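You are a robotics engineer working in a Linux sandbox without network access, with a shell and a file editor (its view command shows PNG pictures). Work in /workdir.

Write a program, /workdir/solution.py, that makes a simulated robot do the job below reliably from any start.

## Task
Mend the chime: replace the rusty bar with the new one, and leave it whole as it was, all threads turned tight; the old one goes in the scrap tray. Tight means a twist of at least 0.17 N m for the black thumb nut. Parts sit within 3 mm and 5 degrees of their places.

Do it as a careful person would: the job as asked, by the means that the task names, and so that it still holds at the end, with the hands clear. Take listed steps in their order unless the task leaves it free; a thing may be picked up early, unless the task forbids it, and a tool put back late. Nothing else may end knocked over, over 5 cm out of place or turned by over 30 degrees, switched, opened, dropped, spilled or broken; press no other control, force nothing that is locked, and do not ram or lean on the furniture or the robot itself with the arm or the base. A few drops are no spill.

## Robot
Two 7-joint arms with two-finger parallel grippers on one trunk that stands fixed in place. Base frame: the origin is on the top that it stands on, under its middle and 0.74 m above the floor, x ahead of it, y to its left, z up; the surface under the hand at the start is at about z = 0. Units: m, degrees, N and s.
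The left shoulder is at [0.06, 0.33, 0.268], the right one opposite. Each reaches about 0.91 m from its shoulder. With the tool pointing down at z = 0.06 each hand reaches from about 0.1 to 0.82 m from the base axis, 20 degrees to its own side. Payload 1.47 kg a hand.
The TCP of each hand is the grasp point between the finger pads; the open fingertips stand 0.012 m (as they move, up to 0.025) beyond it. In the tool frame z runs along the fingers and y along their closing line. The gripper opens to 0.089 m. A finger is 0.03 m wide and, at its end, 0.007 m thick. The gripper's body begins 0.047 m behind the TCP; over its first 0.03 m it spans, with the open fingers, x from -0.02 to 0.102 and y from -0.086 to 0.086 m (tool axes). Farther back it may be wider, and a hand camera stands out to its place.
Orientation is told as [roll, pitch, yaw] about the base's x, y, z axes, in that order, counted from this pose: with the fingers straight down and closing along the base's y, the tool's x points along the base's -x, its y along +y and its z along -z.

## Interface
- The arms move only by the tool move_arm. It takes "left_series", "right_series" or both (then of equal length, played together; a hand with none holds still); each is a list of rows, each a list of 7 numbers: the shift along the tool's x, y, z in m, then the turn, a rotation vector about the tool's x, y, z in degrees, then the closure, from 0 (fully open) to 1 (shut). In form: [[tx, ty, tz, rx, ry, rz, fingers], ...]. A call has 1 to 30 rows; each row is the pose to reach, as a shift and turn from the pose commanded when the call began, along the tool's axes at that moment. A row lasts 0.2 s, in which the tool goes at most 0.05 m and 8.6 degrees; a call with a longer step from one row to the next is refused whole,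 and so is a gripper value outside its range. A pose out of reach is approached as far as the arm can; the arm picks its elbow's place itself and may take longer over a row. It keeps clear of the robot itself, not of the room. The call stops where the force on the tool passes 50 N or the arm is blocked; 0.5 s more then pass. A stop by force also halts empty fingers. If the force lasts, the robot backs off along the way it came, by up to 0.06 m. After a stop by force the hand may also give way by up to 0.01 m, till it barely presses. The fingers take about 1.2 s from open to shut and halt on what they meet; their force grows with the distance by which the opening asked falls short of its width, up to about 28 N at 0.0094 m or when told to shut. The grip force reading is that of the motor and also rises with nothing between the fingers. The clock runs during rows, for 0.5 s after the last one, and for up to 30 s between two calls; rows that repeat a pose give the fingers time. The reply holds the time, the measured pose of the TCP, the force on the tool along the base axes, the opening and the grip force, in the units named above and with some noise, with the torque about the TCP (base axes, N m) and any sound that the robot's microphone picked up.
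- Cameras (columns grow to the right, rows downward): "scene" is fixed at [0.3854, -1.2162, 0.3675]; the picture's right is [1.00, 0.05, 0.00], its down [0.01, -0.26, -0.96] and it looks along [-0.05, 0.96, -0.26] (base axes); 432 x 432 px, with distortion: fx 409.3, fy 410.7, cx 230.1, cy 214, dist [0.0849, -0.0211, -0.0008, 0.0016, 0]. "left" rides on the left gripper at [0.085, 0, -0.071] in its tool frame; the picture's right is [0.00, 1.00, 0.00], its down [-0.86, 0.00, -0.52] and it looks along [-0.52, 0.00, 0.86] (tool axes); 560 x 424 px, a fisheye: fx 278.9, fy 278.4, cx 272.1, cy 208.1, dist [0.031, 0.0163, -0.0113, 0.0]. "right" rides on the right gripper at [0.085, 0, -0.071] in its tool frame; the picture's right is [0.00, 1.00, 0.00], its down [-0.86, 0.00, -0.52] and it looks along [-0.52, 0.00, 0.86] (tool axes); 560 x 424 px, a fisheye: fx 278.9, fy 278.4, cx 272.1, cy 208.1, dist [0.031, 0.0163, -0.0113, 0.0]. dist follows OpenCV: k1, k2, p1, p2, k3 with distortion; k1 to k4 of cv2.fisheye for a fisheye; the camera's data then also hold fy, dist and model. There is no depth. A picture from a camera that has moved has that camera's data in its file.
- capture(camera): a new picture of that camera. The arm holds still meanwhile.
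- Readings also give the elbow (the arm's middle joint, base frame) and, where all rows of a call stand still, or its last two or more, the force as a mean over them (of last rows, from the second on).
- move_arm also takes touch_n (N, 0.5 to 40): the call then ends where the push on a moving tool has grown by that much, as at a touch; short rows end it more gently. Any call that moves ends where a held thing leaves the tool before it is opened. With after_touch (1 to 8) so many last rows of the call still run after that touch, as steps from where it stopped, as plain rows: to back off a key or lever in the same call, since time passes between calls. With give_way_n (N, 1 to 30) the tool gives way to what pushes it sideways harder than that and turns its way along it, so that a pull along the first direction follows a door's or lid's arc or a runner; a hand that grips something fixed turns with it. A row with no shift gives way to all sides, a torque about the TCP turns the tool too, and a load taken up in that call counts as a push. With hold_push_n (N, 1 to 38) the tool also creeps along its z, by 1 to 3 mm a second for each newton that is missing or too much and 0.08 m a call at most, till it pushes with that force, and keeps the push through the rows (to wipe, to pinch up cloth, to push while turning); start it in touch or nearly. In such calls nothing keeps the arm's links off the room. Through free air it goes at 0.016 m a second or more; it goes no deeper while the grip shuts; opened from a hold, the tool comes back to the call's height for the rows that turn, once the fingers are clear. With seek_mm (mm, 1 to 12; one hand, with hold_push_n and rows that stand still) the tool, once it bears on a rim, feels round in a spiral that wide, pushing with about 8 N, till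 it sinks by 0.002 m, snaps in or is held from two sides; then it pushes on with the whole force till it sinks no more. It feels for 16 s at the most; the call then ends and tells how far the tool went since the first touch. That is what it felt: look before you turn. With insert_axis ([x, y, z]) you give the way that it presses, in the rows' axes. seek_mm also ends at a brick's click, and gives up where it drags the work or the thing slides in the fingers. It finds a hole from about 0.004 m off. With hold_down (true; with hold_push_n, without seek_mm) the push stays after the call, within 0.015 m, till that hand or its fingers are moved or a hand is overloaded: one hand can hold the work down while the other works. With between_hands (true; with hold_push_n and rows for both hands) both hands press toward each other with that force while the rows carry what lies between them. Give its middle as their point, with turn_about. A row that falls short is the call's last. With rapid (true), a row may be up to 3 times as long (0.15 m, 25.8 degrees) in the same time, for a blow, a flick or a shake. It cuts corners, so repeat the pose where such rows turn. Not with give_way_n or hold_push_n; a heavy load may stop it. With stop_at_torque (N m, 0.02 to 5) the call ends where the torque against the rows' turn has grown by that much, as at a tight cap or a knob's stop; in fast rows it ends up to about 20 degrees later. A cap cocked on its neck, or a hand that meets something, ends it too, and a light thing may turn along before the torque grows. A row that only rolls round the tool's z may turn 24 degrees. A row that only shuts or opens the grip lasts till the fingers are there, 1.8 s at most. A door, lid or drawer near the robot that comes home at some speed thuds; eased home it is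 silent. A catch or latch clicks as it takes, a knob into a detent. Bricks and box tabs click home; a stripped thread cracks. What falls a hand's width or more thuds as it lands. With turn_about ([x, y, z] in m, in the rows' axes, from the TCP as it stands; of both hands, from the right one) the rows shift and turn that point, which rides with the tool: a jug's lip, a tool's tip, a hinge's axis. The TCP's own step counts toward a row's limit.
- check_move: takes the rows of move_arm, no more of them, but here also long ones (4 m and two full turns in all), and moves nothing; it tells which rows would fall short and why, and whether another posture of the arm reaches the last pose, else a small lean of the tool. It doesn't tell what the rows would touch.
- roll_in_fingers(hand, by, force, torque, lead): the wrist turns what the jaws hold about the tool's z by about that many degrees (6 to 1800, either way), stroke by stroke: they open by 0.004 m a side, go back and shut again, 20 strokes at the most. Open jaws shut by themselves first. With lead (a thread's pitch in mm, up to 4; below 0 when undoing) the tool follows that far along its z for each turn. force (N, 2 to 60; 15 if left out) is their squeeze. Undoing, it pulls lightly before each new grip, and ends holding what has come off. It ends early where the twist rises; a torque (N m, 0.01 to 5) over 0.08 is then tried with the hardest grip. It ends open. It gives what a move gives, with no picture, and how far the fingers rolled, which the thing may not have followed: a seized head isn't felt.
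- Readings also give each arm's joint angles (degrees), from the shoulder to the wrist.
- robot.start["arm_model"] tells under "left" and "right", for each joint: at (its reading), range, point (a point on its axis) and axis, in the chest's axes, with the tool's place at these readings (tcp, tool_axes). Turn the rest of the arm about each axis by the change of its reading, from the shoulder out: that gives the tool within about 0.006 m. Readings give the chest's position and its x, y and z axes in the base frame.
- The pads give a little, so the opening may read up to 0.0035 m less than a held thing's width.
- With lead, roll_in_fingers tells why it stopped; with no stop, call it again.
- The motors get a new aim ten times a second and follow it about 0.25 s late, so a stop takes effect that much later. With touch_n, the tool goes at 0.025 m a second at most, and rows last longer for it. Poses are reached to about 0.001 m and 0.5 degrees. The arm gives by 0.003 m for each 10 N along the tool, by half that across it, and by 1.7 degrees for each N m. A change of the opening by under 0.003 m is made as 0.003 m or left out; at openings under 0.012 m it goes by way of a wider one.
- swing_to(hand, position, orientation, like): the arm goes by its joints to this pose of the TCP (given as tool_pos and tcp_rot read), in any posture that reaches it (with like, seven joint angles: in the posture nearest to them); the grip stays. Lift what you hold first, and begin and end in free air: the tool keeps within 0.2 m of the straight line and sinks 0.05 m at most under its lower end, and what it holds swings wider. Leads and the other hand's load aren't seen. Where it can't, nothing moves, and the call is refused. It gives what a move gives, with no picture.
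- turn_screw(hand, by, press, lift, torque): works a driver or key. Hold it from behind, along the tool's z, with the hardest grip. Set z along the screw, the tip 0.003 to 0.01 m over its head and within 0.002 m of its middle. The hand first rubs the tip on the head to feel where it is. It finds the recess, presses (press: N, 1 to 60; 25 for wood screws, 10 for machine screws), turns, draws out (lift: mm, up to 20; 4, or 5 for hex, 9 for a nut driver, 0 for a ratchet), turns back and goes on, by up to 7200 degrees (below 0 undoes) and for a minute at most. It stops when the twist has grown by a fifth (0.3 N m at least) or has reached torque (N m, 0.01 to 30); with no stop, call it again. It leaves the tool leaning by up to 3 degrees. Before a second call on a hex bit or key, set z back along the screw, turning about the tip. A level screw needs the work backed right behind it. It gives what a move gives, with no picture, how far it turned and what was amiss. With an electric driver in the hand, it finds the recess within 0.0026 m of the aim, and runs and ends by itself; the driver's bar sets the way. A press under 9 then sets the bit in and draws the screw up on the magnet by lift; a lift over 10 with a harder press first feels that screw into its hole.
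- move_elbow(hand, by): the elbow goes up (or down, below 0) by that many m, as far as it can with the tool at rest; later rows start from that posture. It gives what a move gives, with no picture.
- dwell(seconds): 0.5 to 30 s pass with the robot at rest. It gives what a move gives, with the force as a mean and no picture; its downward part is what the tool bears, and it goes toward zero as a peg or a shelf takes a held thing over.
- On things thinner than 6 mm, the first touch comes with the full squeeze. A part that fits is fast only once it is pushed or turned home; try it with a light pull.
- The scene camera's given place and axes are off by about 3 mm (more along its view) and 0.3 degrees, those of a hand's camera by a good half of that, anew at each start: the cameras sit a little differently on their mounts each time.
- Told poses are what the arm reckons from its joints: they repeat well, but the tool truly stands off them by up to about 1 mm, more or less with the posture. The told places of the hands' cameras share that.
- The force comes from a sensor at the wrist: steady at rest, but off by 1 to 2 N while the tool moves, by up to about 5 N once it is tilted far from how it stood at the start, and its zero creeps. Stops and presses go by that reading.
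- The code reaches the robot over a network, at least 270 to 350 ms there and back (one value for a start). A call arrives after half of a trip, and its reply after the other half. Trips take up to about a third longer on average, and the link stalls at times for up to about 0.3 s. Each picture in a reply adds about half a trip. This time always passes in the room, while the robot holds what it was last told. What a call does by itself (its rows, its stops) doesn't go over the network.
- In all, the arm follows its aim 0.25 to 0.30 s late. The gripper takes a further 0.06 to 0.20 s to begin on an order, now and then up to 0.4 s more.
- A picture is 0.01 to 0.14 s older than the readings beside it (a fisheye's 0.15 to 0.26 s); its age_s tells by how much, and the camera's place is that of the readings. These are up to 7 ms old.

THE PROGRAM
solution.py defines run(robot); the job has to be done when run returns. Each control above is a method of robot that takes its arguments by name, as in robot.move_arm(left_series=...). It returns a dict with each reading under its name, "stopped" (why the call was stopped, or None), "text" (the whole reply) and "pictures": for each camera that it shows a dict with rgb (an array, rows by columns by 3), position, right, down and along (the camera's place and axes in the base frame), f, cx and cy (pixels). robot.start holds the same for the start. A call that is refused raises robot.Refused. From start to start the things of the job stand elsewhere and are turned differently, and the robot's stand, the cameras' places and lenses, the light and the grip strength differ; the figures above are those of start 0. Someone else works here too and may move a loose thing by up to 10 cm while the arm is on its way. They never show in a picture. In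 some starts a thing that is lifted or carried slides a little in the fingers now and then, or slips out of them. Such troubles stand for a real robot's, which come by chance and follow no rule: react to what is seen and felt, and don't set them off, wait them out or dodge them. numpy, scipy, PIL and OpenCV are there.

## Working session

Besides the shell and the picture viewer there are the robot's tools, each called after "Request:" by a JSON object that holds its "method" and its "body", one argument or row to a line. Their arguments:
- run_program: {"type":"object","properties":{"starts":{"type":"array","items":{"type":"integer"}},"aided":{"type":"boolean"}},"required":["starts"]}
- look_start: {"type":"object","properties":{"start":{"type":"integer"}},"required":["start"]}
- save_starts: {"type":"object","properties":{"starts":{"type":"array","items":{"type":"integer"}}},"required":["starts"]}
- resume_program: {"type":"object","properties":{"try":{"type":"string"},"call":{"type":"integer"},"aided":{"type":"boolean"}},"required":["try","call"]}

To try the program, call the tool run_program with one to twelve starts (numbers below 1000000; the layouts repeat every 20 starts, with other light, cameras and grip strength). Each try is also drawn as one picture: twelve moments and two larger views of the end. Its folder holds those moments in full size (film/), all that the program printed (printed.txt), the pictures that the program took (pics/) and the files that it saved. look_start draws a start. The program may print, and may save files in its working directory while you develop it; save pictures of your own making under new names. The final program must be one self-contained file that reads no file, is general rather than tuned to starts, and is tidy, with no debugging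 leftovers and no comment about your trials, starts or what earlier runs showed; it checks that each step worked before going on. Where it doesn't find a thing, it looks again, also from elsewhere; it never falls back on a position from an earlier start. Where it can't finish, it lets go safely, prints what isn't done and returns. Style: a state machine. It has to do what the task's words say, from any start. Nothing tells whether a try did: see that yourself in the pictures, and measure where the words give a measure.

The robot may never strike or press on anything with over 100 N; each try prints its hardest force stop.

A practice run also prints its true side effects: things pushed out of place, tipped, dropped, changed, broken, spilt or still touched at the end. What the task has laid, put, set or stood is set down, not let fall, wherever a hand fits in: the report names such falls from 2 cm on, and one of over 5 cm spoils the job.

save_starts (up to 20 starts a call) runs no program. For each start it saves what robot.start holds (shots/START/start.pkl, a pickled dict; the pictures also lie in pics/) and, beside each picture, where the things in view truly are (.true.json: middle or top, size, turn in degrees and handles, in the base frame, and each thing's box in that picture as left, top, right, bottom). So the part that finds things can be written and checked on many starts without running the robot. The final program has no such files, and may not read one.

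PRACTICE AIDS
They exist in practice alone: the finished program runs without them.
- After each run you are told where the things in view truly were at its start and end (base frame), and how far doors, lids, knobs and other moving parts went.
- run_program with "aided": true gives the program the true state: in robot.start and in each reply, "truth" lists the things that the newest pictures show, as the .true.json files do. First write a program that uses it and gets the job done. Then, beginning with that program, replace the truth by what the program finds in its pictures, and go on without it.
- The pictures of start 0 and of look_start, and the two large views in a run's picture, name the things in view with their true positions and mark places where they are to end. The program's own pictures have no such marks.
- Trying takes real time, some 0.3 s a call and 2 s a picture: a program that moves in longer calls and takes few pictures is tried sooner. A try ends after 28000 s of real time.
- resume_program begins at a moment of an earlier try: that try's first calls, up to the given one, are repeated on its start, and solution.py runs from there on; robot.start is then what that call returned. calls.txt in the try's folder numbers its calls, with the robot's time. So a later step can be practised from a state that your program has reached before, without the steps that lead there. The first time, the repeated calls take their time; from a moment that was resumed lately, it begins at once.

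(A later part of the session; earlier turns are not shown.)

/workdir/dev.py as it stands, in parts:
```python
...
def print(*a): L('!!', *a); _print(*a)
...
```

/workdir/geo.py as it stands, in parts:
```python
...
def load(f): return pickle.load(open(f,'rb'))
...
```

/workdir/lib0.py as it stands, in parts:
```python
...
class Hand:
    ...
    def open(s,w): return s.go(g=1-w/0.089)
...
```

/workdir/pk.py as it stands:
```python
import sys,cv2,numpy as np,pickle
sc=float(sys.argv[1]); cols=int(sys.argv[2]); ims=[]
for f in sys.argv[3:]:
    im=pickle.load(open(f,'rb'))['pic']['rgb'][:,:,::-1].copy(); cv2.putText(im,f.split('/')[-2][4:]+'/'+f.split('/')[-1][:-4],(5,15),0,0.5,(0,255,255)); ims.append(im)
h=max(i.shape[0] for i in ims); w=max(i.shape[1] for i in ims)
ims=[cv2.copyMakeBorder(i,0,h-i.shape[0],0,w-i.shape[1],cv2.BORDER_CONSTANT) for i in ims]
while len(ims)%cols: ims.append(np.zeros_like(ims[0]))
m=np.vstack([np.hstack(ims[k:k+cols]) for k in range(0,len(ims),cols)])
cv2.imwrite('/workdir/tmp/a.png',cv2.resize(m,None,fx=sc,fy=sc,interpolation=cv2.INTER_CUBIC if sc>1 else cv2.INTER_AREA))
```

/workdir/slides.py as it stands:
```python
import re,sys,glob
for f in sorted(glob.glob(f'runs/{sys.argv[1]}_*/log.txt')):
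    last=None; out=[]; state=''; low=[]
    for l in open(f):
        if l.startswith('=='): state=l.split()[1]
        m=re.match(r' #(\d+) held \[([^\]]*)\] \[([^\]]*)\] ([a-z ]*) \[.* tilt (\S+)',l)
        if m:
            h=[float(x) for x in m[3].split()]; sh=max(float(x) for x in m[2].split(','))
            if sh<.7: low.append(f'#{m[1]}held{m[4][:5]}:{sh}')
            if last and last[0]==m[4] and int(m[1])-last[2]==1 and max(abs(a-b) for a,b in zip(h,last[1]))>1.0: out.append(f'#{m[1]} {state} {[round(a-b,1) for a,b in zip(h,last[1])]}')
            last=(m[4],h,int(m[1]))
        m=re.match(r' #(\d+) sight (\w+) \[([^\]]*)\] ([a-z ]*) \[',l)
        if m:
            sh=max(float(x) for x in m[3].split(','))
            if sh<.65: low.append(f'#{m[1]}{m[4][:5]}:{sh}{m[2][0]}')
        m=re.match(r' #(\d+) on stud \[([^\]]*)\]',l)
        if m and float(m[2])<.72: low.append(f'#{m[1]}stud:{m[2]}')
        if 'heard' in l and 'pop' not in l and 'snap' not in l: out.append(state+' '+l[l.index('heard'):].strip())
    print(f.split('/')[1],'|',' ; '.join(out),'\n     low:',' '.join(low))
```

```bash
cd /workdir && awk '/== scrap_old_bar/{c++} c>=1' runs/027_start19/log.txt | cut -c1-260 | head -70; cat t12.py; cat t19.py
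```

```text
== scrap_old_bar call 161
  . 162 r 610.5 [124.6  33.8 174.2] F [-0.5, -0.1, 0.3] Mz 0.0 w 0.0415 J [50, 53, 39, 53, -30, 82, 36] 
  . 163 r 612.1 [ -0.9   0.8 175.4] F [-0.7, 0.0, 0.6] Mz 0.0 w 0.0415 J [27, 25, 51, 102, -22, 62, 42] 
  . 164 r 614.0 [  0.1   1.0 330.0] F [-0.6, -0.2, 0.7] Mz 0.0 w 0.0415 J [30, 21, 53, 81, -16, 85, 38] 
  . 165 r 617.0 [-190.2 -244.8  330.8] F [0.0, 0.2, 0.6] Mz 0.01 w 0.0888 J [12, -38, 22, 130, 14, 86, -15] 
  . 166 l 618.3 [ 252.5 -162.3  359.2] F [-0.5, -0.1, 0.2] Mz -0.02 w 0.0883 J [-5, 0, 14, 95, 0, 84, 0] 
  . 167 l 620.9 [476.0 -20.8 358.5] F [-0.6, -0.2, 0.5] Mz -0.01 w 0.0883 J [-18, 17, 0, 72, 0, 89, 25] 
  . 168 l 623.2 [475.3 -21.3 173.6] F [-0.4, -0.1, 0.2] Mz -0.01 w 0.0883 J [-17, 19, -1, 100, 0, 60, 25] 
 #46 sight True [0.81] scrap tray [475.4 -20.4  -0.6] yaw 0.4 tilt 0.0 err [0.3 0.2 0.2] yaw 0.0 truetilt 0
  . 170 l 626.7 [228.5 -29.3 174.0] F [-0.6, 0.4, -0.2] Mz -0.01 w 0.0883 J [-7, -17, 7, 144, 2, 53, -37] 
  . 171 l 627.8 [229.7 -30.3 190.5] F [-0.5, 0.2, 0.0] Mz -0.01 w 0.0883 J [-7, -18, 7, 142, 2, 56, -37] 
  . 172 l 630.0 [ 29.0   0.6 190.4] F [-0.5, 0.5, 0.3] Mz -0.01 w 0.0883 J [8, -54, 20, 162, 17, 71, -20] 
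  . 174 l 632.7 [ 29.2   0.4 190.5] F [-0.6, 0.1, 0.2] Mz -0.01 w 0.0883 J [-1, -57, 28, 161, 25, 74, 12] 
  . 176 l 635.4 [ 29.2   0.4 190.3] F [-0.6, 0.0, 0.3] Mz -0.01 w 0.0883 J [-11, -62, 36, 160, 32, 78, 44] 
 #49 sight True [0.94] chime [233.1 188.7  -0.4] yaw 44.7 tilt 0.1 err [ 0.1 -0.3 -0.4] yaw -0.3 truetilt 0
 #49 calibrated left 0.94 [ 0.4 -1.7  2.5 -3.4  0.3  0.0] bias [0.3 0.2 0.1] err [ 0.6 -0.0  0.0] yaw -0.3 truetilt 0
  . 178 l 637.4 [  0.7 -45.1 190.8] F [-0.6, 0.3, -0.1] Mz -0.01 w 0.0883 J [-12, -56, 44, 154, 37, 76, 50] 
  . 179 l 638.6 [  1.2 -44.8 175.8] F [-0.3, 0.2, 0.2] Mz -0.01 w 0.0883 J [-12, -55, 46, 156, 38, 73, 50] 
 #50 sight True [0.96] rusty bar [  0.3 -46.0  49.7] yaw -0.0 tilt 0.1 err [ 0.1 -0.5 -0.3] yaw -0.3 truetilt 0
  . 181 l 640.7 [ -0.8 -46.1 175.7] F [-0.4, 0.0, 0.0] Mz -0.01 w 0.0372 J [-12, -55, 46, 156, 38, 73, 50] 
  . 182 l 642.1 [ -0.6 -45.3 109.1] F [-0.6, 0.2, 0.4] Mz -0.01 w 0.0372 J [-13, -49, 57, 162, 47, 60, 48] 
 #51 sight True [0.96] rusty bar [  0.7 -46.0  50.0] yaw -0.0 tilt 0.1 err [ 0.5 -0.2  0.1] yaw -0.3 truetilt 0
  . 184 l 643.9 [ -0.5 -45.0  99.3] F [-0.4, -0.1, 0.5] Mz -0.01 w 0.0372 J [-13, -47, 58, 163, 48, 58, 48] 
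  . 185 l 645.1 [  0.6 -45.8  98.1] F [-0.5, 0.0, 0.3] Mz -0.01 w 0.0372 J [-13, -47, 59, 163, 48, 57, 48] 
  * 186 l 647.4 [  0.1 -46.6  68.7] F [-0.4, -0.1, 0.5] Mz 0.0 w 0.0372 J [-16, -41, 66, 164, 52, 49, 47] {'touch_n': 4}
 #52 sight True [0.92] rusty bar [  0.8 -46.1  50.5] yaw -0.0 tilt 0.1 err [ 0.5 -0.2  0.5] yaw -0.3 truetilt 0
  . 188 l 649.5 [  0.1 -46.7  68.9] F [-0.4, 0.1, 0.3] Mz -0.02 w 0.0281 J [-16, -41, 65, 164, 52, 49, 47] 
 #53 held [0.99, 0.99, 1.0] [ 0.2  0.6 19.1] rusty bar [  0.7 -47.1  50.1] yaw -0.0 tilt 0.0 err [1.3 0.0 0.1] yaw -0.3 truetilt 0
  * 190 l 652.2 [  0.3 -46.8  81.0] F [-0.6, 0.4, -1.3] Mz -0.02 w 0.0281 J [-14, -44, 63, 163, 50, 52, 48] {'touch_n': 7}
  . 191 l 653.8 [ -0.0 -46.0  96.7] F [-0.8, 0.0, -1.1] Mz -0.01 w 0.0281 J [-13, -46, 59, 163, 48, 56, 49] 
 #54 held [0.99, 0.99, 0.99] [ 0.0  0.6 21.5] rusty bar [  0.2 -46.9  75.2] yaw -0.0 tilt 0.4 err [ 0.7 -0.2  0.2] yaw -0.3 truetilt 0
  . 193 l 657.8 [229.2 -29.6  99.3] F [-0.1, 0.2, -1.2] Mz 0.0 w 0.0281 J [-57, -16, 58, 149, 21, 40, 29] 
  * 194 l 659.3 [228.5 -29.8  64.0] F [-0.1, 0.6, 0.1] Mz 0.0 w 0.0 J [-63, -7, 65, 151, 11, 31, 36]  stopped in row 5 (left hand): the held thing left the tool
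!! scrap_old_bar: the rusty bar slipped from the fingers
  . 195 l 661.7 [229.1 -29.2 175.1] F [-0.6, 0.2, -0.3] Mz -0.01 w 0.0 J [-51, -28, 49, 143, 24, 57, 25] 
  . 196 l 664.2 [229.2 -29.2 174.8] F [-0.5, 0.1, -0.1] Mz -0.01 w 0.0888 J [-51, -28, 49, 143, 24, 57, 25] 
== scrap_old_bar call 196
  . 197 l 666.9 [477.6 -21.1 174.3] F [-0.4, 0.5, 0.3] Mz 0.0 w 0.0888 J [-57, 26, 45, 100, -21, 62, 39] 
 #55 sight True [0.83] scrap tray [476.8 -21.8  -0.1] yaw 0.3 tilt 0.0 err [0.6 0.1 0.2] yaw 0.0 truetilt 0
  . 199 l 670.4 [230.0 -29.6 174.5] F [0.3, 0.4, 0.2] Mz -0.01 w 0.0888 J [-52, -27, 49, 143, 25, 58, -55] 
  . 200 l 671.4 [230.1 -29.6 189.6] F [-0.1, 0.2, 0.4] Mz -0.02 w 0.0888 J [-52, -29, 48, 141, 24, 61, -55] 
  . 201 l 673.7 [ 30.5   0.9 190.3] F [-0.1, 0.3, 0.6] Mz 0.0 w 0.0888 J [-20, -69, 41, 159, 39, 84, -42] 
  . 203 l 676.4 [ 30.4   0.5 190.1] F [-0.3, 0.1, 0.3] Mz -0.01 w 0.0888 J [-29, -76, 45, 158, 44, 91, -9] 
  . 205 l 679.1 [ 29.8   0.0 189.9] F [-0.1, 0.2, 0.2] Mz -0.01 w 0.0888 J [-37, -84, 48, 157, 49, 99, 24] 
 #58 sight True [0.9] chime [233.7 189.0  -0.1] yaw 44.7 tilt 0.0 err [ 0.7  0.0 -0.1] yaw -0.3 truetilt 0
 #58 calibrated left 0.91 [-0.2 -1.4  2.4 -2.0  1.1  0.8] bias [0.3 0.2 0.1] err [0.8 0.2 0.0] yaw -0.3 truetilt 0
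  . 207 l 681.7 [230.0 -29.9 190.0] F [-0.4, 0.4, 0.5] Mz -0.01 w 0.0888 J [-74, -48, 63, 139, 44, 73, 7] 
  . 208 l 682.7 [230.2 -29.5 174.4] F [-0.1, 0.2, 0.7] Mz -0.01 w 0.0888 J [-74, -48, 65, 140, 45, 71, 7] 
  . 209 l 684.0 [229.3 -29.6 174.8] F [-0.4, 0.3, 0.5] Mz -0.01 w 0.0888 J [-74, -48, 65, 141, 45, 71, 7] 
 #59 sight False [0.4, 0.23, 0.4, 0.26] rusty bar [228.7 -30.2  42.6] yaw 0.1 tilt 0.0 err [ 3.5 -1.4 42.8] yaw 2.8 truetilt 0
  . 211 l 686.2 [228.9 -29.8 279.9] F [-0.1, 0.1, 0.3] Mz -0.01 w 0.0888 J [-73, -48, 53, 128, 37, 86, 9] 
  . 212 l 687.4 [228.8 -29.7 279.4] F [0.1, 0.0, 0.3] Mz -0.01 w 0.0888 J [-73, -48, 53, 128, 37, 86, 9] 
 #60 sight False [0.33, 0.43, 0.34, 0.29] rusty bar [228.7 -30.2  42.6] yaw 0.1 tilt 0.0 err [ 3.5 -1.4 42.8] yaw 2.8 truetilt 0
  . 214 l 690.2 [229.2 -29.8 279.5] F [-0.3, 0.4, 0.1] Mz -0.01 w 0.0888 J [-81, -56, 55, 127, 43, 92, 43] 
 #61 sight False [0.39, 0.43, 0.32, 0.28] rusty bar [228.7 -30.2  42.6] yaw 0.1 tilt 0.0 err [ 3.5 -1.4 42.8] yaw 2.8 truetilt 0
  . 216 l 694.1 [228.8 -29.4 279.4] F [-0.2, 0.6, 0.2] Mz -0.01 w 0.0888 J [-65, -41, 49, 129, 30, 81, -23] 
 #62 sight False [0.41, 0.41, 0.32, 0.2] rusty bar [228.7 -30.2  42.6] yaw 0.1 tilt 0.0 err [ 3.5 -1.4 42.8] yaw 2.8 truetilt 0
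!! scrap_old_bar: the rusty bar is not to be seen
== scrap_old_bar call 217
  . 218 l 697.1 [476.9 -21.1 279.0] F [0.2, 0.1, 0.2] Mz 0.0 w 0.0888 J [-146, -32, 109, 87, 30, 82, 6] 
  . 219 l 698.7 [476.4 -21.3 174.9] F [0.1, 0.3, 0.5] Mz -0.01 w 0.0888 J [-146, -36, 114, 99, 36, 68, 2] 
 #63 sight True [0.85] scrap tray [476.9 -20.5  -0.4] yaw 0.3 tilt 0.1 err [ 0.2  1.0 -0.1] yaw -0.0 truetilt 0
  . 221 l 702.4 [229.8 -29.8 175.1] F [0.2, 0.3, 0.4] Mz 0.0 w 0.0888 J [-56, -30, 53, 143, 28, 59, -58] 
  . 222 l 703.5 [230.3 -29.6 189.7] F [0.0, 0.4, 0.5] Mz -0.01 w 0.0888 J [-56, -31, 51, 141, 27, 62, -58] 
  . 223 l 705.7 [ 29.8   0.5 189.8] F [0.2, 0.5, 0.6] Mz 0.0 w 0.0888 J [-22, -71, 43, 159, 40, 86, -44] 
  . 225 l 708.4 [ 30.0   0.5 189.7] F [0.1, 0.2, 0.2] Mz 0.0 w 0.0888 J [-31, -78, 46, 158, 45, 93, -10] 
  . 227 l 711.1 [ 29.9  -0.2 189.9] F [-0.1, 0.3, 0.4] Mz -0.01 w 0.0888 J [-38, -86, 49, 157, 50, 101, 23] 
 #66 sight True [0.92] chime [233.7 189.3  -0.1] yaw 44.7 tilt 0.1 err [ 0.7  0.3 -0.1] yaw -0.3 truetilt 0
 #66 calibrated left 0.95 [ 0.3 -1.3  2.5 -2.2 -0.2 -0.2] bias [0.2 0.2 0.0] err [0.6 0.3 0.0] yaw -0.2 truetilt 0
  . 229 l 713.8 [230.0 -30.2 190.2] F [-0.5, 0.1, 0.4] Mz -0.01 w 0.0888 J [-76, -51, 63, 138, 46, 76, 5] 
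from off import *
ims=[]
def crop(v,shape,pose,k=7,w=420,reach=3,off=(0,0,.008)):
    im=draw(v,shape,pose,k=k,reach=reach); x,y=(v.project(pose.out(off))*k).astype(int); im=cv2.copyMakeBorder(im,w,w,w,w,cv2.BORDER_CONSTANT)
    return im[y+w//2:y+w//2+w,x+w//2:x+w//2+w]
if __name__=='__main__':
  for run in (RUNS[1],RUNS[4]):
    m=calibrated(run)
    for n in ('063','064','065','066'):
        v=view(glob.glob(f'runs/{run}/{n}_*')[0],m); t=true(v,'black thumb nut',LEDGE,near=v.tool.p*FLAT); r=fit([v],NUT.shape,t,(FREE,FREE,SET,SET,SET,SET),(3,2))
        ims.append(crop(v,NUT.shape,r.pose,k=5))
  v=view(glob.glob(f'runs/{run}/042_*')[0],m); t=true(v,'rusty bar',.05)
  ims+=[crop(v,OLD_BAR.shape,t,k=5,off=(u,0,0)) for u in(.045,-.04)]
  v=view(glob.glob(f'runs/{run}/053_*')[0],m); t=fit([v],NEW_BAR.shape,true(v,'new bar',.0173),LEVEL).pose
  ims+=[crop(v,NEW_BAR.shape,t,k=5,off=(u,0,0)) for u in(.055,-.05)]
  sheet(ims,4)
from off import *
from t12 import crop
m=calibrated('023_start14')
ims=[]
for f in ['runs/023_start14/081_drop.pkl']+files('024_start14','.*')[:7]:
    v=view(f,m); t=true(v,'black thumb nut',LEDGE,near=np.array([.273,-.261,0]))
    if t is None: continue
    r=fit([v],UPTURNED_NUT.shape,t,ROUND,(6,3,2))
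    sh=UPTURNED_NUT.shape+[Part('black',0.006,(0.016,0.016))]
    v.lens['rgb']=np.clip(v.lens['rgb'].astype(float)*2.0,0,255).astype(np.uint8)
    ims.append(crop(v,sh,r.pose,k=6,w=400,reach=2))
sheet(ims,4)
```

```bash
cd /workdir && python pk.py 1.3 2 runs/027_start19/059_*.pkl runs/027_start19/061_*.pkl runs/027_start19/049_*.pkl runs/027_start19/054_*.pkl; tail -c 1500 runs/027_start19/calls.txt | head -20; python - <<'E'
import pickle
d=pickle.load(open('/workdir/runs/027_start19/061_find.pkl','rb'))
for t in d['truth']: print(t)
E
```

```text
8.1 s move_arm
234 719.3 s move_arm
235 719.6 s capture
236 722.1 s move_arm
237 722.4 s capture
238 726.0 s move_arm
239 726.2 s capture
240 729.0 s move_arm
241 730.6 s move_arm
242 730.9 s capture
243 734.1 s move_arm
244 735.2 s move_arm
245 737.4 s move_arm
246 737.7 s capture
247 740.1 s move_arm
248 740.5 s capture
249 742.9 s move_arm
250 743.2 s capture
251 745.5 s move_arm
252 746.5 s move_armTraceback (most recent call last):
  File "<stdin>", line 2, in <module>
FileNotFoundError: [Errno 2] No such file or directory: '/workdir/runs/027_start19/061_find.pkl'
```

View /workdir/tmp/a.png

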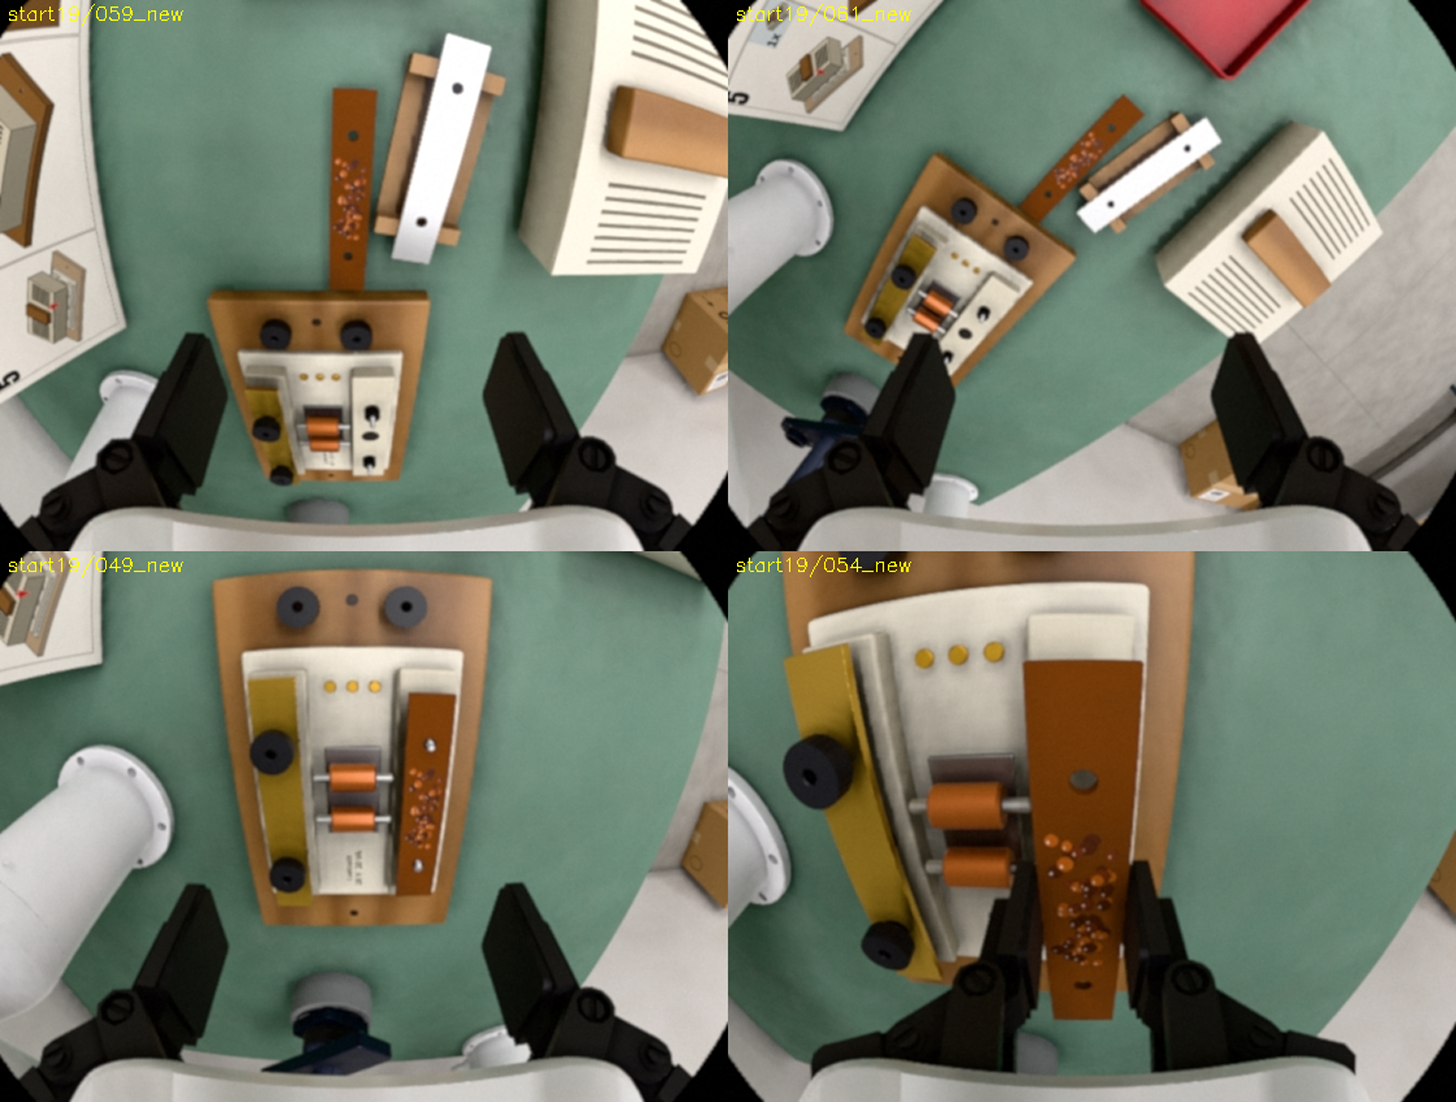

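```bash
cd /workdir && grep -l "left the tool" runs/*/log.txt runs/*/printed.txt 2>/dev/null; for f in $(grep -l "left the tool" runs/*/log.txt); do echo "--- $f"; grep -B6 -A2 "left the tool" $f | cut -c1-230; done; python slides.py 027
```

```text
runs/014_start0/log.txt
runs/015_start0/log.txt
runs/015_start14/log.txt
runs/015_start16/log.txt
runs/015_start19/log.txt
runs/016_start0/log.txt
runs/016_start14/log.txt
runs/016_start16/log.txt
runs/016_start19/log.txt
runs/017_start0/log.txt
runs/017_start19/log.txt
runs/023_start14/log.txt
runs/024_start14/log.txt
runs/027_start19/log.txt
--- runs/014_start0/log.txt
swing r 365.1 [0.396, -0.6661, 0.3596] [0.1, -0.2, 134.8] F [0.1, -0.1, 0.2] Mz 0.03 w 0.0889 0.1 J [-68, 0, 23, 95, 0, 84, 0]
 r 383.6 [0.1925, -0.2295, 0.1241] [0.0, 0.4, 135.2] F [0.4, 0.0, 0.3] Mz 0.03 w 0.0403 0.1 J [16, -74, 26, 179, 26, 75, 61]
 r 386.4 [0.1929, -0.2274, 0.0719] [0.0, 0.1, 135.2] F [0.3, -0.2, 0.4] Mz 0.03 w 0.0403 0.0 J [80, -93, -67, 181, -67, 93, 126]
bar r 388.1 [0.1931, -0.2273, 0.0719] [-0.1, 0.2, 135.4] F [1.0, 0.1, 1.1] Mz 0.06 w 0.0281 28.2 J [80, -93, -67, 181, -67, 93, 125]
   held oldheld rusty bar [0.0004 0.0006 0.0199] yaw 1.0 tilt 0 w 0.0281 Fz 1.1
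 r 390.7 [0.1927, -0.2277, 0.0867] [0.5, 0.2, 135.3] F [0.0, 0.5, -12.1] Mz 0.03 w 0.0281 27.8 J [83, -94, -62, 179, -62, 95, 127]
   ! r 392.0 [0.1931, -0.2272, 0.1146] [-0.2, 0.0, 135.0] F [0.4, 0.0, 0.4] Mz 0.03 w 0.0 20.4 J [86, -96, -54, 176, -54, 98, 128] stopped in row 2 (right hand): the held thing left the tool; the commanded pose is now the measured
   held oldheld rusty bar [ 0.0005 -0.009   0.0626] yaw 0.0 tilt 0 w 0.0 Fz 0.4
   held oldheld rusty bar [-0.1791  0.0074  0.0637] yaw 0.0 tilt 0 w 0.0 Fz 0.1
--
   ! l 474.4 [0.1703, -0.1857, 0.0962] [0.2, -0.1, -92.9] F [-0.5, 0.3, 0.9] Mz 0.02 w 0.0245 27.8 J [135, 41, -66, 110, 45, 58, 135] stopped in row 2 (left hand): the force on the tool changed by as much as was asked; the command
   held nutheld black thumb nut [-0.0034 -0.0022  0.0152] yaw 142.9 tilt 53 w 0.0245 Fz 0.9
{'name': 'black thumb nut', 'centre': [0.168, -0.189, 0.081], 'size': [0.025, 0.025, 0.016], 'yaw': -130.0, 'tilt': 53, 'foot_top_z': [0.063, 0.1]}
started l 477.8 [0.1696, -0.188, 0.0961] [0.6, 0.3, 146.7] F [0.1, -2.2, 3.7] Mz 0.03 w 0.0245 27.8 J [116, 26, -41, 113, 23, 48, 28]
tug l 479.7 [0.1697, -0.1858, 0.097] [-0.7, 0.0, 146.9] F [-0.3, 0.2, -0.3] Mz 0.0 w 0.0245 27.9 J [116, 26, -41, 112, 22, 49, 29]
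stroke l 487.3 [0.1678, -0.1876, 0.0838] [-0.5, -0.1, 146.9] F [-1.5, -2.5, -0.1] Mz 0.01 w 0.0256 28.7 J [116, 28, -41, 112, 24, 48, 28]
   ! l 497.4 [0.1674, -0.1864, 0.0826] [-0.9, -0.3, 158.2] F [-2.1, 1.6, -0.3] Mz 0.03 w 0.0 20.8 J [117, 29, -43, 112, 25, 49, 38] stopped in row 15 (left hand): the held thing left the tool; the commanded pose is now the measure
roll l 504.4 [0.1684, -0.1892, 0.0831] [0.0, -0.2, -153.0] F [-0.3, 0.1, 0.0] Mz -0.01 w 0.0 22.4 J [124, 33, -51, 111, 33, 51, 82] fingers rolled: 0.0 strokes: 0 stopped: the jaws are shut, and hold nothing
{'name': 'black thumb nut', 'centre': [0.197, -0.184, 0.062], 'size': [0.025, 0.025, 0.016], 'yaw': -113.0, 'tilt': 0, 'foot_top_z': [0.054, 0.07]}
roll l 508.4 [0.1684, -0.1892, 0.0831] [0.0, -0.2, -153.0] F [-0.5, -0.1, 0.0] Mz 0.0 w 0.0 22.3 J [124, 33, -51, 111, 33, 51, 82] fingers rolled: 0.0 strokes: 0 stopped: the jaws are shut, and hold nothing
{'name': 'black thumb nut', 'centre': [0.197, -0.184, 0.062], 'size': [0.025, 0.025, 0.016], 'yaw': -113.0, 'tilt': 0, 'foot_top_z': [0.054, 0.07]}
[ 0.32  -0.221  0.062]
nut l 516.3 [0.3203, -0.2221, 0.0854] [0.3, 0.2, -175.2] F [0.0, -1.4, 4.7] Mz 0.0 w 0.0205 22.3 J [96, 43, -42, 90, 32, 58, 50]
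   held nutheld black thumb nut [ 0.0001 -0.0062  0.0234] yaw -63.0 tilt 0 w 0.0205 Fz 4.7
   ! l 518.5 [0.3194, -0.2215, 0.1051] [-0.1, 0.1, -175.2] F [-0.5, -0.2, -0.2] Mz 0.0 w 0.0 20.2 J [98, 43, -44, 88, 32, 61, 50] stopped in row 2 (left hand): the held thing left the tool; the commanded pose is now the measured o
   held nutheld black thumb nut [ 0.0002 -0.0084  0.0421] yaw -61.8 tilt 0 w 0.0 Fz -0.2
   held nutheld black thumb nut [ 0.0726 -0.0419  0.043 ] yaw 161.0 tilt 0 w 0.0 Fz -0.2
--- runs/015_start0/log.txt
    a.go([*a.p[:2],max(0.32,a.p[2])]); a.snap('surveyA')
    ~~~~^^^^^^^^^^^^^^^^^^^^^^^^^^^^^
  File "solution.py", line 60, in go
    return self.play(poses + poses[-1:] * rest, **opt)
           ~~~~~~~~~^^^^^^^^^^^^^^^^^^^^^^^^^^^^^^^^^^
  File "solution.py", line 44, in play
    if short or 'leant' in self.reply['text'] or 'left the tool' in self.reply['text']: print(self.reply['text']); self.snap('trouble'); raise RuntimeError('trouble')
                                                                                                                                         ^^^^^^^^^^^^^^^^^^^^^^^^^^^^^
RuntimeError: trouble
--- runs/015_start14/log.txt
    a.go([*a.p[:2],max(0.32,a.p[2])]); a.snap('surveyA')
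    ~~~~^^^^^^^^^^^^^^^^^^^^^^^^^^^^^
  File "solution.py", line 60, in go
    return self.play(poses + poses[-1:] * rest, **opt)
           ~~~~~~~~~^^^^^^^^^^^^^^^^^^^^^^^^^^^^^^^^^^
  File "solution.py", line 44, in play
    if short or 'leant' in self.reply['text'] or 'left the tool' in self.reply['text']: print(self.reply['text']); self.snap('trouble'); raise RuntimeError('trouble')
                                                                                                                                         ^^^^^^^^^^^^^^^^^^^^^^^^^^^^^
RuntimeError: trouble
--- runs/015_start16/log.txt
    a.go([*a.p[:2],max(0.32,a.p[2])]); a.snap('surveyA')
    ~~~~^^^^^^^^^^^^^^^^^^^^^^^^^^^^^
  File "solution.py", line 60, in go
    return self.play(poses + poses[-1:] * rest, **opt)
           ~~~~~~~~~^^^^^^^^^^^^^^^^^^^^^^^^^^^^^^^^^^
  File "solution.py", line 44, in play
    if short or 'leant' in self.reply['text'] or 'left the tool' in self.reply['text']: print(self.reply['text']); self.snap('trouble'); raise RuntimeError('trouble')
                                                                                                                                         ^^^^^^^^^^^^^^^^^^^^^^^^^^^^^
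RuntimeError: trouble
--- runs/015_start19/log.txt
    a.go([*a.p[:2],max(0.32,a.p[2])]); a.snap('surveyA')
    ~~~~^^^^^^^^^^^^^^^^^^^^^^^^^^^^^
  File "solution.py", line 60, in go
    return self.play(poses + poses[-1:] * rest, **opt)
           ~~~~~~~~~^^^^^^^^^^^^^^^^^^^^^^^^^^^^^^^^^^
  File "solution.py", line 44, in play
    if short or 'leant' in self.reply['text'] or 'left the tool' in self.reply['text']: print(self.reply['text']); self.snap('trouble'); raise RuntimeError('trouble')
                                                                                                                                         ^^^^^^^^^^^^^^^^^^^^^^^^^^^^^
RuntimeError: trouble
--- runs/016_start0/log.txt
    a.go(heading=bearing(a.p-a.shoulder)); a.snap('surveyB'); a.show()
    ~~~~^^^^^^^^^^^^^^^^^^^^^^^^^^^^^^^^^
  File "solution.py", line 60, in go
    return self.play(poses + poses[-1:] * rest, **opt)
           ~~~~~~~~~^^^^^^^^^^^^^^^^^^^^^^^^^^^^^^^^^^
  File "solution.py", line 44, in play
    if short or 'leant' in self.reply['text'] or 'left the tool' in self.reply['text']: print(self.reply['text']); self.snap('trouble'); raise RuntimeError('trouble')
                                                                                                                                         ^^^^^^^^^^^^^^^^^^^^^^^^^^^^^
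RuntimeError: trouble
--- runs/016_start14/log.txt
    a.go(heading=bearing(a.p-a.shoulder)); a.snap('surveyB'); a.show()
    ~~~~^^^^^^^^^^^^^^^^^^^^^^^^^^^^^^^^^
  File "solution.py", line 60, in go
    return self.play(poses + poses[-1:] * rest, **opt)
           ~~~~~~~~~^^^^^^^^^^^^^^^^^^^^^^^^^^^^^^^^^^
  File "solution.py", line 44, in play
    if short or 'leant' in self.reply['text'] or 'left the tool' in self.reply['text']: print(self.reply['text']); self.snap('trouble'); raise RuntimeError('trouble')
                                                                                                                                         ^^^^^^^^^^^^^^^^^^^^^^^^^^^^^
RuntimeError: trouble
--- runs/016_start16/log.txt
    a.go(heading=bearing(a.p-a.shoulder)); a.snap('surveyB'); a.show()
    ~~~~^^^^^^^^^^^^^^^^^^^^^^^^^^^^^^^^^
  File "solution.py", line 60, in go
    return self.play(poses + poses[-1:] * rest, **opt)
           ~~~~~~~~~^^^^^^^^^^^^^^^^^^^^^^^^^^^^^^^^^^
  File "solution.py", line 44, in play
    if short or 'leant' in self.reply['text'] or 'left the tool' in self.reply['text']: print(self.reply['text']); self.snap('trouble'); raise RuntimeError('trouble')
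                                                                                                                                         ^^^^^^^^^^^^^^^^^^^^^^^^^^^^^
RuntimeError: trouble
--- runs/016_start19/log.txt
    a.go(heading=bearing(a.p-a.shoulder)); a.snap('surveyB'); a.show()
    ~~~~^^^^^^^^^^^^^^^^^^^^^^^^^^^^^^^^^
  File "solution.py", line 60, in go
    return self.play(poses + poses[-1:] * rest, **opt)
           ~~~~~~~~~^^^^^^^^^^^^^^^^^^^^^^^^^^^^^^^^^^
  File "solution.py", line 44, in play
    if short or 'leant' in self.reply['text'] or 'left the tool' in self.reply['text']: print(self.reply['text']); self.snap('trouble'); raise RuntimeError('trouble')
                                                                                                                                         ^^^^^^^^^^^^^^^^^^^^^^^^^^^^^
RuntimeError: trouble
--- runs/017_start0/log.txt
    far.go(far.measured()[0]+(c-t['centre'])*[1,1,0]-UP*0.035,step=0.01,rest=1,touch_n=4); held(far,'coverheld','chime cover')
    ~~~~~~^^^^^^^^^^^^^^^^^^^^^^^^^^^^^^^^^^^^^^^^^^^^^^^^^^^^^^^^^^^^^^^^^^^^^^^^^^^^^^^
  File "solution.py", line 60, in go
    return self.play(poses + poses[-1:] * rest, **opt)
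           ~~~~~~~~~^^^^^^^^^^^^^^^^^^^^^^^^^^^^^^^^^^
  File "solution.py", line 44, in play
    if short or 'leant' in self.reply['text'] or 'left the tool' in self.reply['text']: print(self.reply['text']); self.snap('trouble'); raise RuntimeError('trouble')
                                                                                                                                         ^^^^^^^^^^^^^^^^^^^^^^^^^^^^^
RuntimeError: trouble
--- runs/017_start19/log.txt
 l 395.8 [0.2686, 0.1579, 0.0709] [-0.2, 0.3, -135.1] F [-0.8, 0.2, 0.3] Mz 0.0 w 0.0396 0.0 J [-22, -51, 71, 163, 59, 58, 41]
bar l 397.2 [0.2686, 0.158, 0.0719] [-0.1, 0.3, -135.0] F [-0.7, 0.6, 0.3] Mz -0.01 w 0.0281 28.2 J [-22, -51, 70, 163, 59, 58, 41]
   held oldheld rusty bar [-0.0012  0.0003  0.0199] yaw 0.0 tilt 0 w 0.0281 Fz 0.3
 l 399.5 [0.2689, 0.1578, 0.0866] [-0.1, 0.3, -135.1] F [-0.7, 0.1, -1.5] Mz -0.01 w 0.0281 28.4 J [-20, -53, 67, 162, 57, 61, 42]
   held oldheld rusty bar [-0.0015  0.      0.0196] yaw 0.0 tilt 0 w 0.0281 Fz -1.3
   held oldheld rusty bar [-0.0011 -0.0002  0.022 ] yaw -0.0 tilt 1 w 0.0281 Fz -1.3
   ! l 407.1 [0.4612, 0.4212, 0.1083] [0.0, 0.2, -135.0] F [-0.5, 0.8, 0.5] Mz -0.02 w 0.0 22.5 J [-82, -1, 69, 139, 1, 41, 31] stopped in row 8 (left hand): the held thing left the tool; the commanded pose is now the measured one
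clock: 407.1
left_tool_pos: [0.4612, 0.4212, 0.1083]
--
right_grasp_force: 0.0
right_joint angles: [40.0, -6.1, 8.1, 120.0, 0.9, 66.1, 77.4]
right_elbow: [0.071, -0.3109, 0.5649]
left joints allow a turn about the tool's z of: [200.0, -180.0]
chest position: [0.0, -0.0002, 0.268]
chest axes: [[1.0, 0.0, 0.0], [0.0, 1.0, 0.0], [0.0, 0.0, 1.0]]
stopped in row 8 (left hand): the held thing left the tool; the commanded pose is now the measured one
Traceback (most recent call last):
  File "solution.py", line 82, in run
--
    near.go(tc+UP*0.1,step=0.02); r=near.snap('overtray'); t=T(r,'scrap tray'); tc=np.array([*t['centre'][:2],0]); near.go(tc+UP*0.1,t['yaw'],step=0.02); held(near,'oldheld','rusty bar')
    ~~~~~~~^^^^^^^^^^^^^^^^^^^^^
  File "solution.py", line 60, in go
    return self.play(poses + poses[-1:] * rest, **opt)
           ~~~~~~~~~^^^^^^^^^^^^^^^^^^^^^^^^^^^^^^^^^^
  File "solution.py", line 44, in play
    if short or 'leant' in self.reply['text'] or 'left the tool' in self.reply['text']: print(self.reply['text']); self.snap('trouble'); raise RuntimeError('trouble')
                                                                                                                                         ^^^^^^^^^^^^^^^^^^^^^^^^^^^^^
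RuntimeError: trouble
--- runs/023_start14/log.txt
roll l 774.6 [0.1282, -0.1605, 0.0814] [0.9, 0.1, -94.9] F [-0.3, 1.1, 0.0] Mz 0.0 w 0.0376 0.1 J [21, 37, 66, 119, -44, 53, -161] fingers rolled: 1190.0 strokes: 7
roll l 845.0 [0.1279, -0.1593, 0.0799] [0.0, -1.2, -5.7] F [-0.5, 1.0, 0.2] Mz -0.01 w 0.0372 0.1 J [34, 25, 50, 121, -29, 45, -82] fingers rolled: 849.0 strokes: 7 stopped: the twist at the wrist rose to the torque asked for
snug [0.18, 0.22, 0.24, 0.25, 0.34] -7.0
took black thumb nut l 876.0 [0.2578, -0.2714, 0.0444] [0.0, -0.3, 133.7] F [-0.3, 0.6, -0.1] Mz -0.01 w 0.0249 27.9 J [54, 46, 23, 83, -20, 54, 37]
   held 876.0 black thumb nut [0.0007 0.0003 0.0184] yaw -61.0 tilt 0 w 0.0249
   held 878.5 black thumb nut [0.0007 0.0002 0.0186] yaw -61.0 tilt 0 w 0.0249
TROUBLE l 882.5 [0.2233, -0.2595, 0.1056] [0.2, -0.2, -177.4] F [0.0, 0.9, -0.2] Mz 0.0 w 0.0 18.1 J [61, 35, 16, 89, -11, 56, 83] stopped in row 7 (left hand): the held thing left the tool; the commanded pose is now the measured 
^^^^^^^^^^^^^^
  File "solution.py", line 44, in play
    if short or 'leant' in self.reply['text'] or 'left the tool' in self.reply['text']: self.show('TROUBLE'); self.snap('trouble'); raise RuntimeError('trouble')
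                                                                                                                                    ^^^^^^^^^^^^^^^^^^^^^^^^^^^^^
RuntimeError: trouble
--- runs/024_start14/log.txt
    a.go(sp+UP*0.11,-45); a.go(sp+UP*0.07,-45,65); a.show('leant'); a.shift(-UP*0.06,step=0.003,touch_n=2.5); a.show('down'); a.fingers(0.045); a.shift(UP*0.08); a.go(sp+UP*0.11,-45); n=tr('onside',sp)
                          ~~~~^^^^^^^^^^^^^^^^^^^
  File "solution.py", line 60, in go
    return self.play(poses + poses[-1:] * rest, **opt)
           ~~~~~~~~~^^^^^^^^^^^^^^^^^^^^^^^^^^^^^^^^^^
  File "solution.py", line 44, in play
    if short or 'leant on' in self.reply['text'] or 'left the tool' in self.reply['text']: self.show('TROUBLE'); self.snap('trouble'); raise RuntimeError('trouble')
                                                                                                                                       ^^^^^^^^^^^^^^^^^^^^^^^^^^^^^
RuntimeError: trouble
--- runs/027_start19/log.txt
  . 188 l 649.5 [  0.1 -46.7  68.9] F [-0.4, 0.1, 0.3] Mz -0.02 w 0.0281 J [-16, -41, 65, 164, 52, 49, 47] 
 #53 held [0.99, 0.99, 1.0] [ 0.2  0.6 19.1] rusty bar [  0.7 -47.1  50.1] yaw -0.0 tilt 0.0 err [1.3 0.0 0.1] yaw -0.3 truetilt 0
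  * 190 l 652.2 [  0.3 -46.8  81.0] F [-0.6, 0.4, -1.3] Mz -0.02 w 0.0281 J [-14, -44, 63, 163, 50, 52, 48] {'touch_n': 7}
  . 191 l 653.8 [ -0.0 -46.0  96.7] F [-0.8, 0.0, -1.1] Mz -0.01 w 0.0281 J [-13, -46, 59, 163, 48, 56, 49] 
 #54 held [0.99, 0.99, 0.99] [ 0.0  0.6 21.5] rusty bar [  0.2 -46.9  75.2] yaw -0.0 tilt 0.4 err [ 0.7 -0.2  0.2] yaw -0.3 truetilt 0
  . 193 l 657.8 [229.2 -29.6  99.3] F [-0.1, 0.2, -1.2] Mz 0.0 w 0.0281 J [-57, -16, 58, 149, 21, 40, 29] 
  * 194 l 659.3 [228.5 -29.8  64.0] F [-0.1, 0.6, 0.1] Mz 0.0 w 0.0 J [-63, -7, 65, 151, 11, 31, 36]  stopped in row 5 (left hand): the held thing left the tool
!! scrap_old_bar: the rusty bar slipped from the fingers
  . 195 l 661.7 [229.1 -29.2 175.1] F [-0.6, 0.2, -0.3] Mz -0.01 w 0.0 J [-51, -28, 49, 143, 24, 57, 25] 
027_start0 |  
     low: #36heldthumb:0.6 #113chime:0.52F #114chime:0.6T
027_start1 | #66 seat_new_bar [0.5, 0.4, -2.5] ; #67 seat_new_bar [-0.5, -0.3, 2.1] 
     low: #44heldthumb:0.68 #115chime:0.59T
027_start14 |  
     low: #94stud:0.69 #105chime:0.52F #106chime:0.58T #107chime:0.64T
027_start19 | #21 lay_cover_aside [0.0, 0.1, 2.4] ; #54 scrap_old_bar [-0.2, 0.0, 2.4] 
     low: #44heldthumb:0.65 #59rusty:0.4F #60rusty:0.43F #61rusty:0.43F #62rusty:0.41F #67rusty:0.41F #68rusty:0.43F #69rusty:0.43F #70rusty:0.42F #75rusty:0.41F #76rusty:0.43F #77rusty:0.43F #78rusty:0.43F #83rusty:0.41F #84rusty:0.42F #85rusty:0.45F #86rusty:0.42F #91rusty:0.41F #92rusty:0.45F #93rusty:0.42F #94rusty:0.41F
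027_start2 | #22 lay_cover_aside [0.2, -0.1, 3.8] ; #62 seat_new_bar [0.2, 0.2, -1.6] 
     low: #106chime:0.52F #108chime:0.62T
027_start3 |  
     low: #103chime:0.59T
027_start4 |  
     low: #108chime:0.54F #109chime:0.63T
027_start5 | #66 seat_new_bar [0.3, 0.2, -1.8] ; #67 seat_new_bar [-0.4, -0.2, 1.5] 
     low: #89heldthumb:0.67 #109chime:0.64T
027_start6 | #42 lay_nut_aside [0.0, -0.1, 3.0] 
     low: #40heldthumb:0.55 #41heldthumb:0.55 #43heldthumb:0.6 #44heldthumb:0.6 #100stud:0.65 #112chime:0.59T #113chime:0.58T #114chime:0.64T
027_start7 | #41 lay_nut_aside [0.0, 0.1, -1.4] ; #110 close_cover [-0.1, 0.1, 4.3] ; #112 close_cover [-0.2, 0.1, 4.6] 
     low: #44heldthumb:0.6 #111chime:0.46F #112chime:0.61T
```

```bash
cd /workdir && python - <<'E'
import pickle
d=pickle.load(open('/workdir/runs/027_start19/061_new.pkl','rb'))
for t in d['truth']: print(t)
E
cat runs/027_start0/log.txt | grep -n "==" 
```

```text
{'name': 'brass tone bar', 'centre': [0.201, 0.222, 0.052], 'size': [0.172, 0.028, 0.004], 'yaw': 45.0, 'tilt': 0, 'foot_top_z': [0.05, 0.055]}
{'name': 'new bar', 'centre': [0.479, 0.314, 0.019], 'size': [0.152, 0.028, 0.004], 'yaw': 34.0, 'tilt': 0, 'foot_top_z': [0.017, 0.022]}
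{'name': 'black thumb nut', 'centre': [0.3, 0.301, 0.026], 'size': [0.025, 0.025, 0.016], 'yaw': -74.0, 'tilt': 0, 'foot_top_z': [0.018, 0.034]}
{'name': 'black thumb nut', 'centre': [0.345, 0.255, 0.026], 'size': [0.025, 0.025, 0.016], 'yaw': -75.0, 'tilt': 0, 'foot_top_z': [0.018, 0.034]}
{'name': 'black thumb nut', 'centre': [0.169, 0.191, 0.062], 'size': [0.025, 0.025, 0.016], 'yaw': 45.0, 'tilt': 0, 'foot_top_z': [0.054, 0.07]}
{'name': 'black thumb nut', 'centre': [0.233, 0.254, 0.062], 'size': [0.025, 0.025, 0.016], 'yaw': 45.0, 'tilt': 0, 'foot_top_z': [0.054, 0.07]}
{'name': 'chime cover', 'centre': [0.614, 0.237, 0.039], 'size': [0.209, 0.151, 0.078], 'yaw': 45.0, 'tilt': 0, 'foot_top_z': [0.0, 0.078]}
{'name': 'rusty bar', 'centre': [0.414, 0.33, 0.002], 'size': [0.152, 0.028, 0.004], 'yaw': 42.0, 'tilt': 0, 'foot_top_z': [0.0, 0.005]}
{'name': 'scrap tray', 'top': [0.587, 0.509, 0.004], 'size': [0.19, 0.1], 'yaw': 45.0}
{'name': 'card rest', 'centre': [0.479, 0.314, 0.009], 'size': [0.12, 0.06, 0.017], 'yaw': 35.0, 'tilt': 0, 'foot_top_z': [0.0, 0.017]}
{'name': 'door chime base', 'centre': [0.233, 0.189, 0.03], 'size': [0.3, 0.18, 0.061], 'yaw': 45.0, 'tilt': 0, 'foot_top_z': [0.0, 0.061]}
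{'name': 'leaflet', 'centre': [0.285, 0.604, 0.133], 'size': [0.42, 0.193, 0.265], 'yaw': 36.0, 'tilt': 0, 'foot_top_z': [0.0, 0.265]}
{'name': 'scrap tray', 'centre': [0.587, 0.509, 0.013], 'size': [0.2, 0.11, 0.025], 'yaw': 45.0, 'tilt': 0, 'foot_top_z': [0.0, 0.025]}
1:== find_chime call 0
6:== survey_table call 6
21:== loosen_cover call 23
60:== lay_cover_aside call 62
103:== inspect_chime call 103
112:== undo_nut call 111
122:== lay_nut_aside call 119
143:== undo_nut call 135
157:== lay_nut_aside call 147
178:== scrap_old_bar call 163
227:== seat_new_bar call 208
274:== start_nut call 248
347:== run_nut_down call 312
364:== start_nut call 326
426:== run_nut_down call 379
444:== snug_nut call 394
458:== snug_nut call 406
473:== snug_nut call 419
487:== snug_nut call 431
501:== close_cover call 443
549:== clear_hands call 486
```

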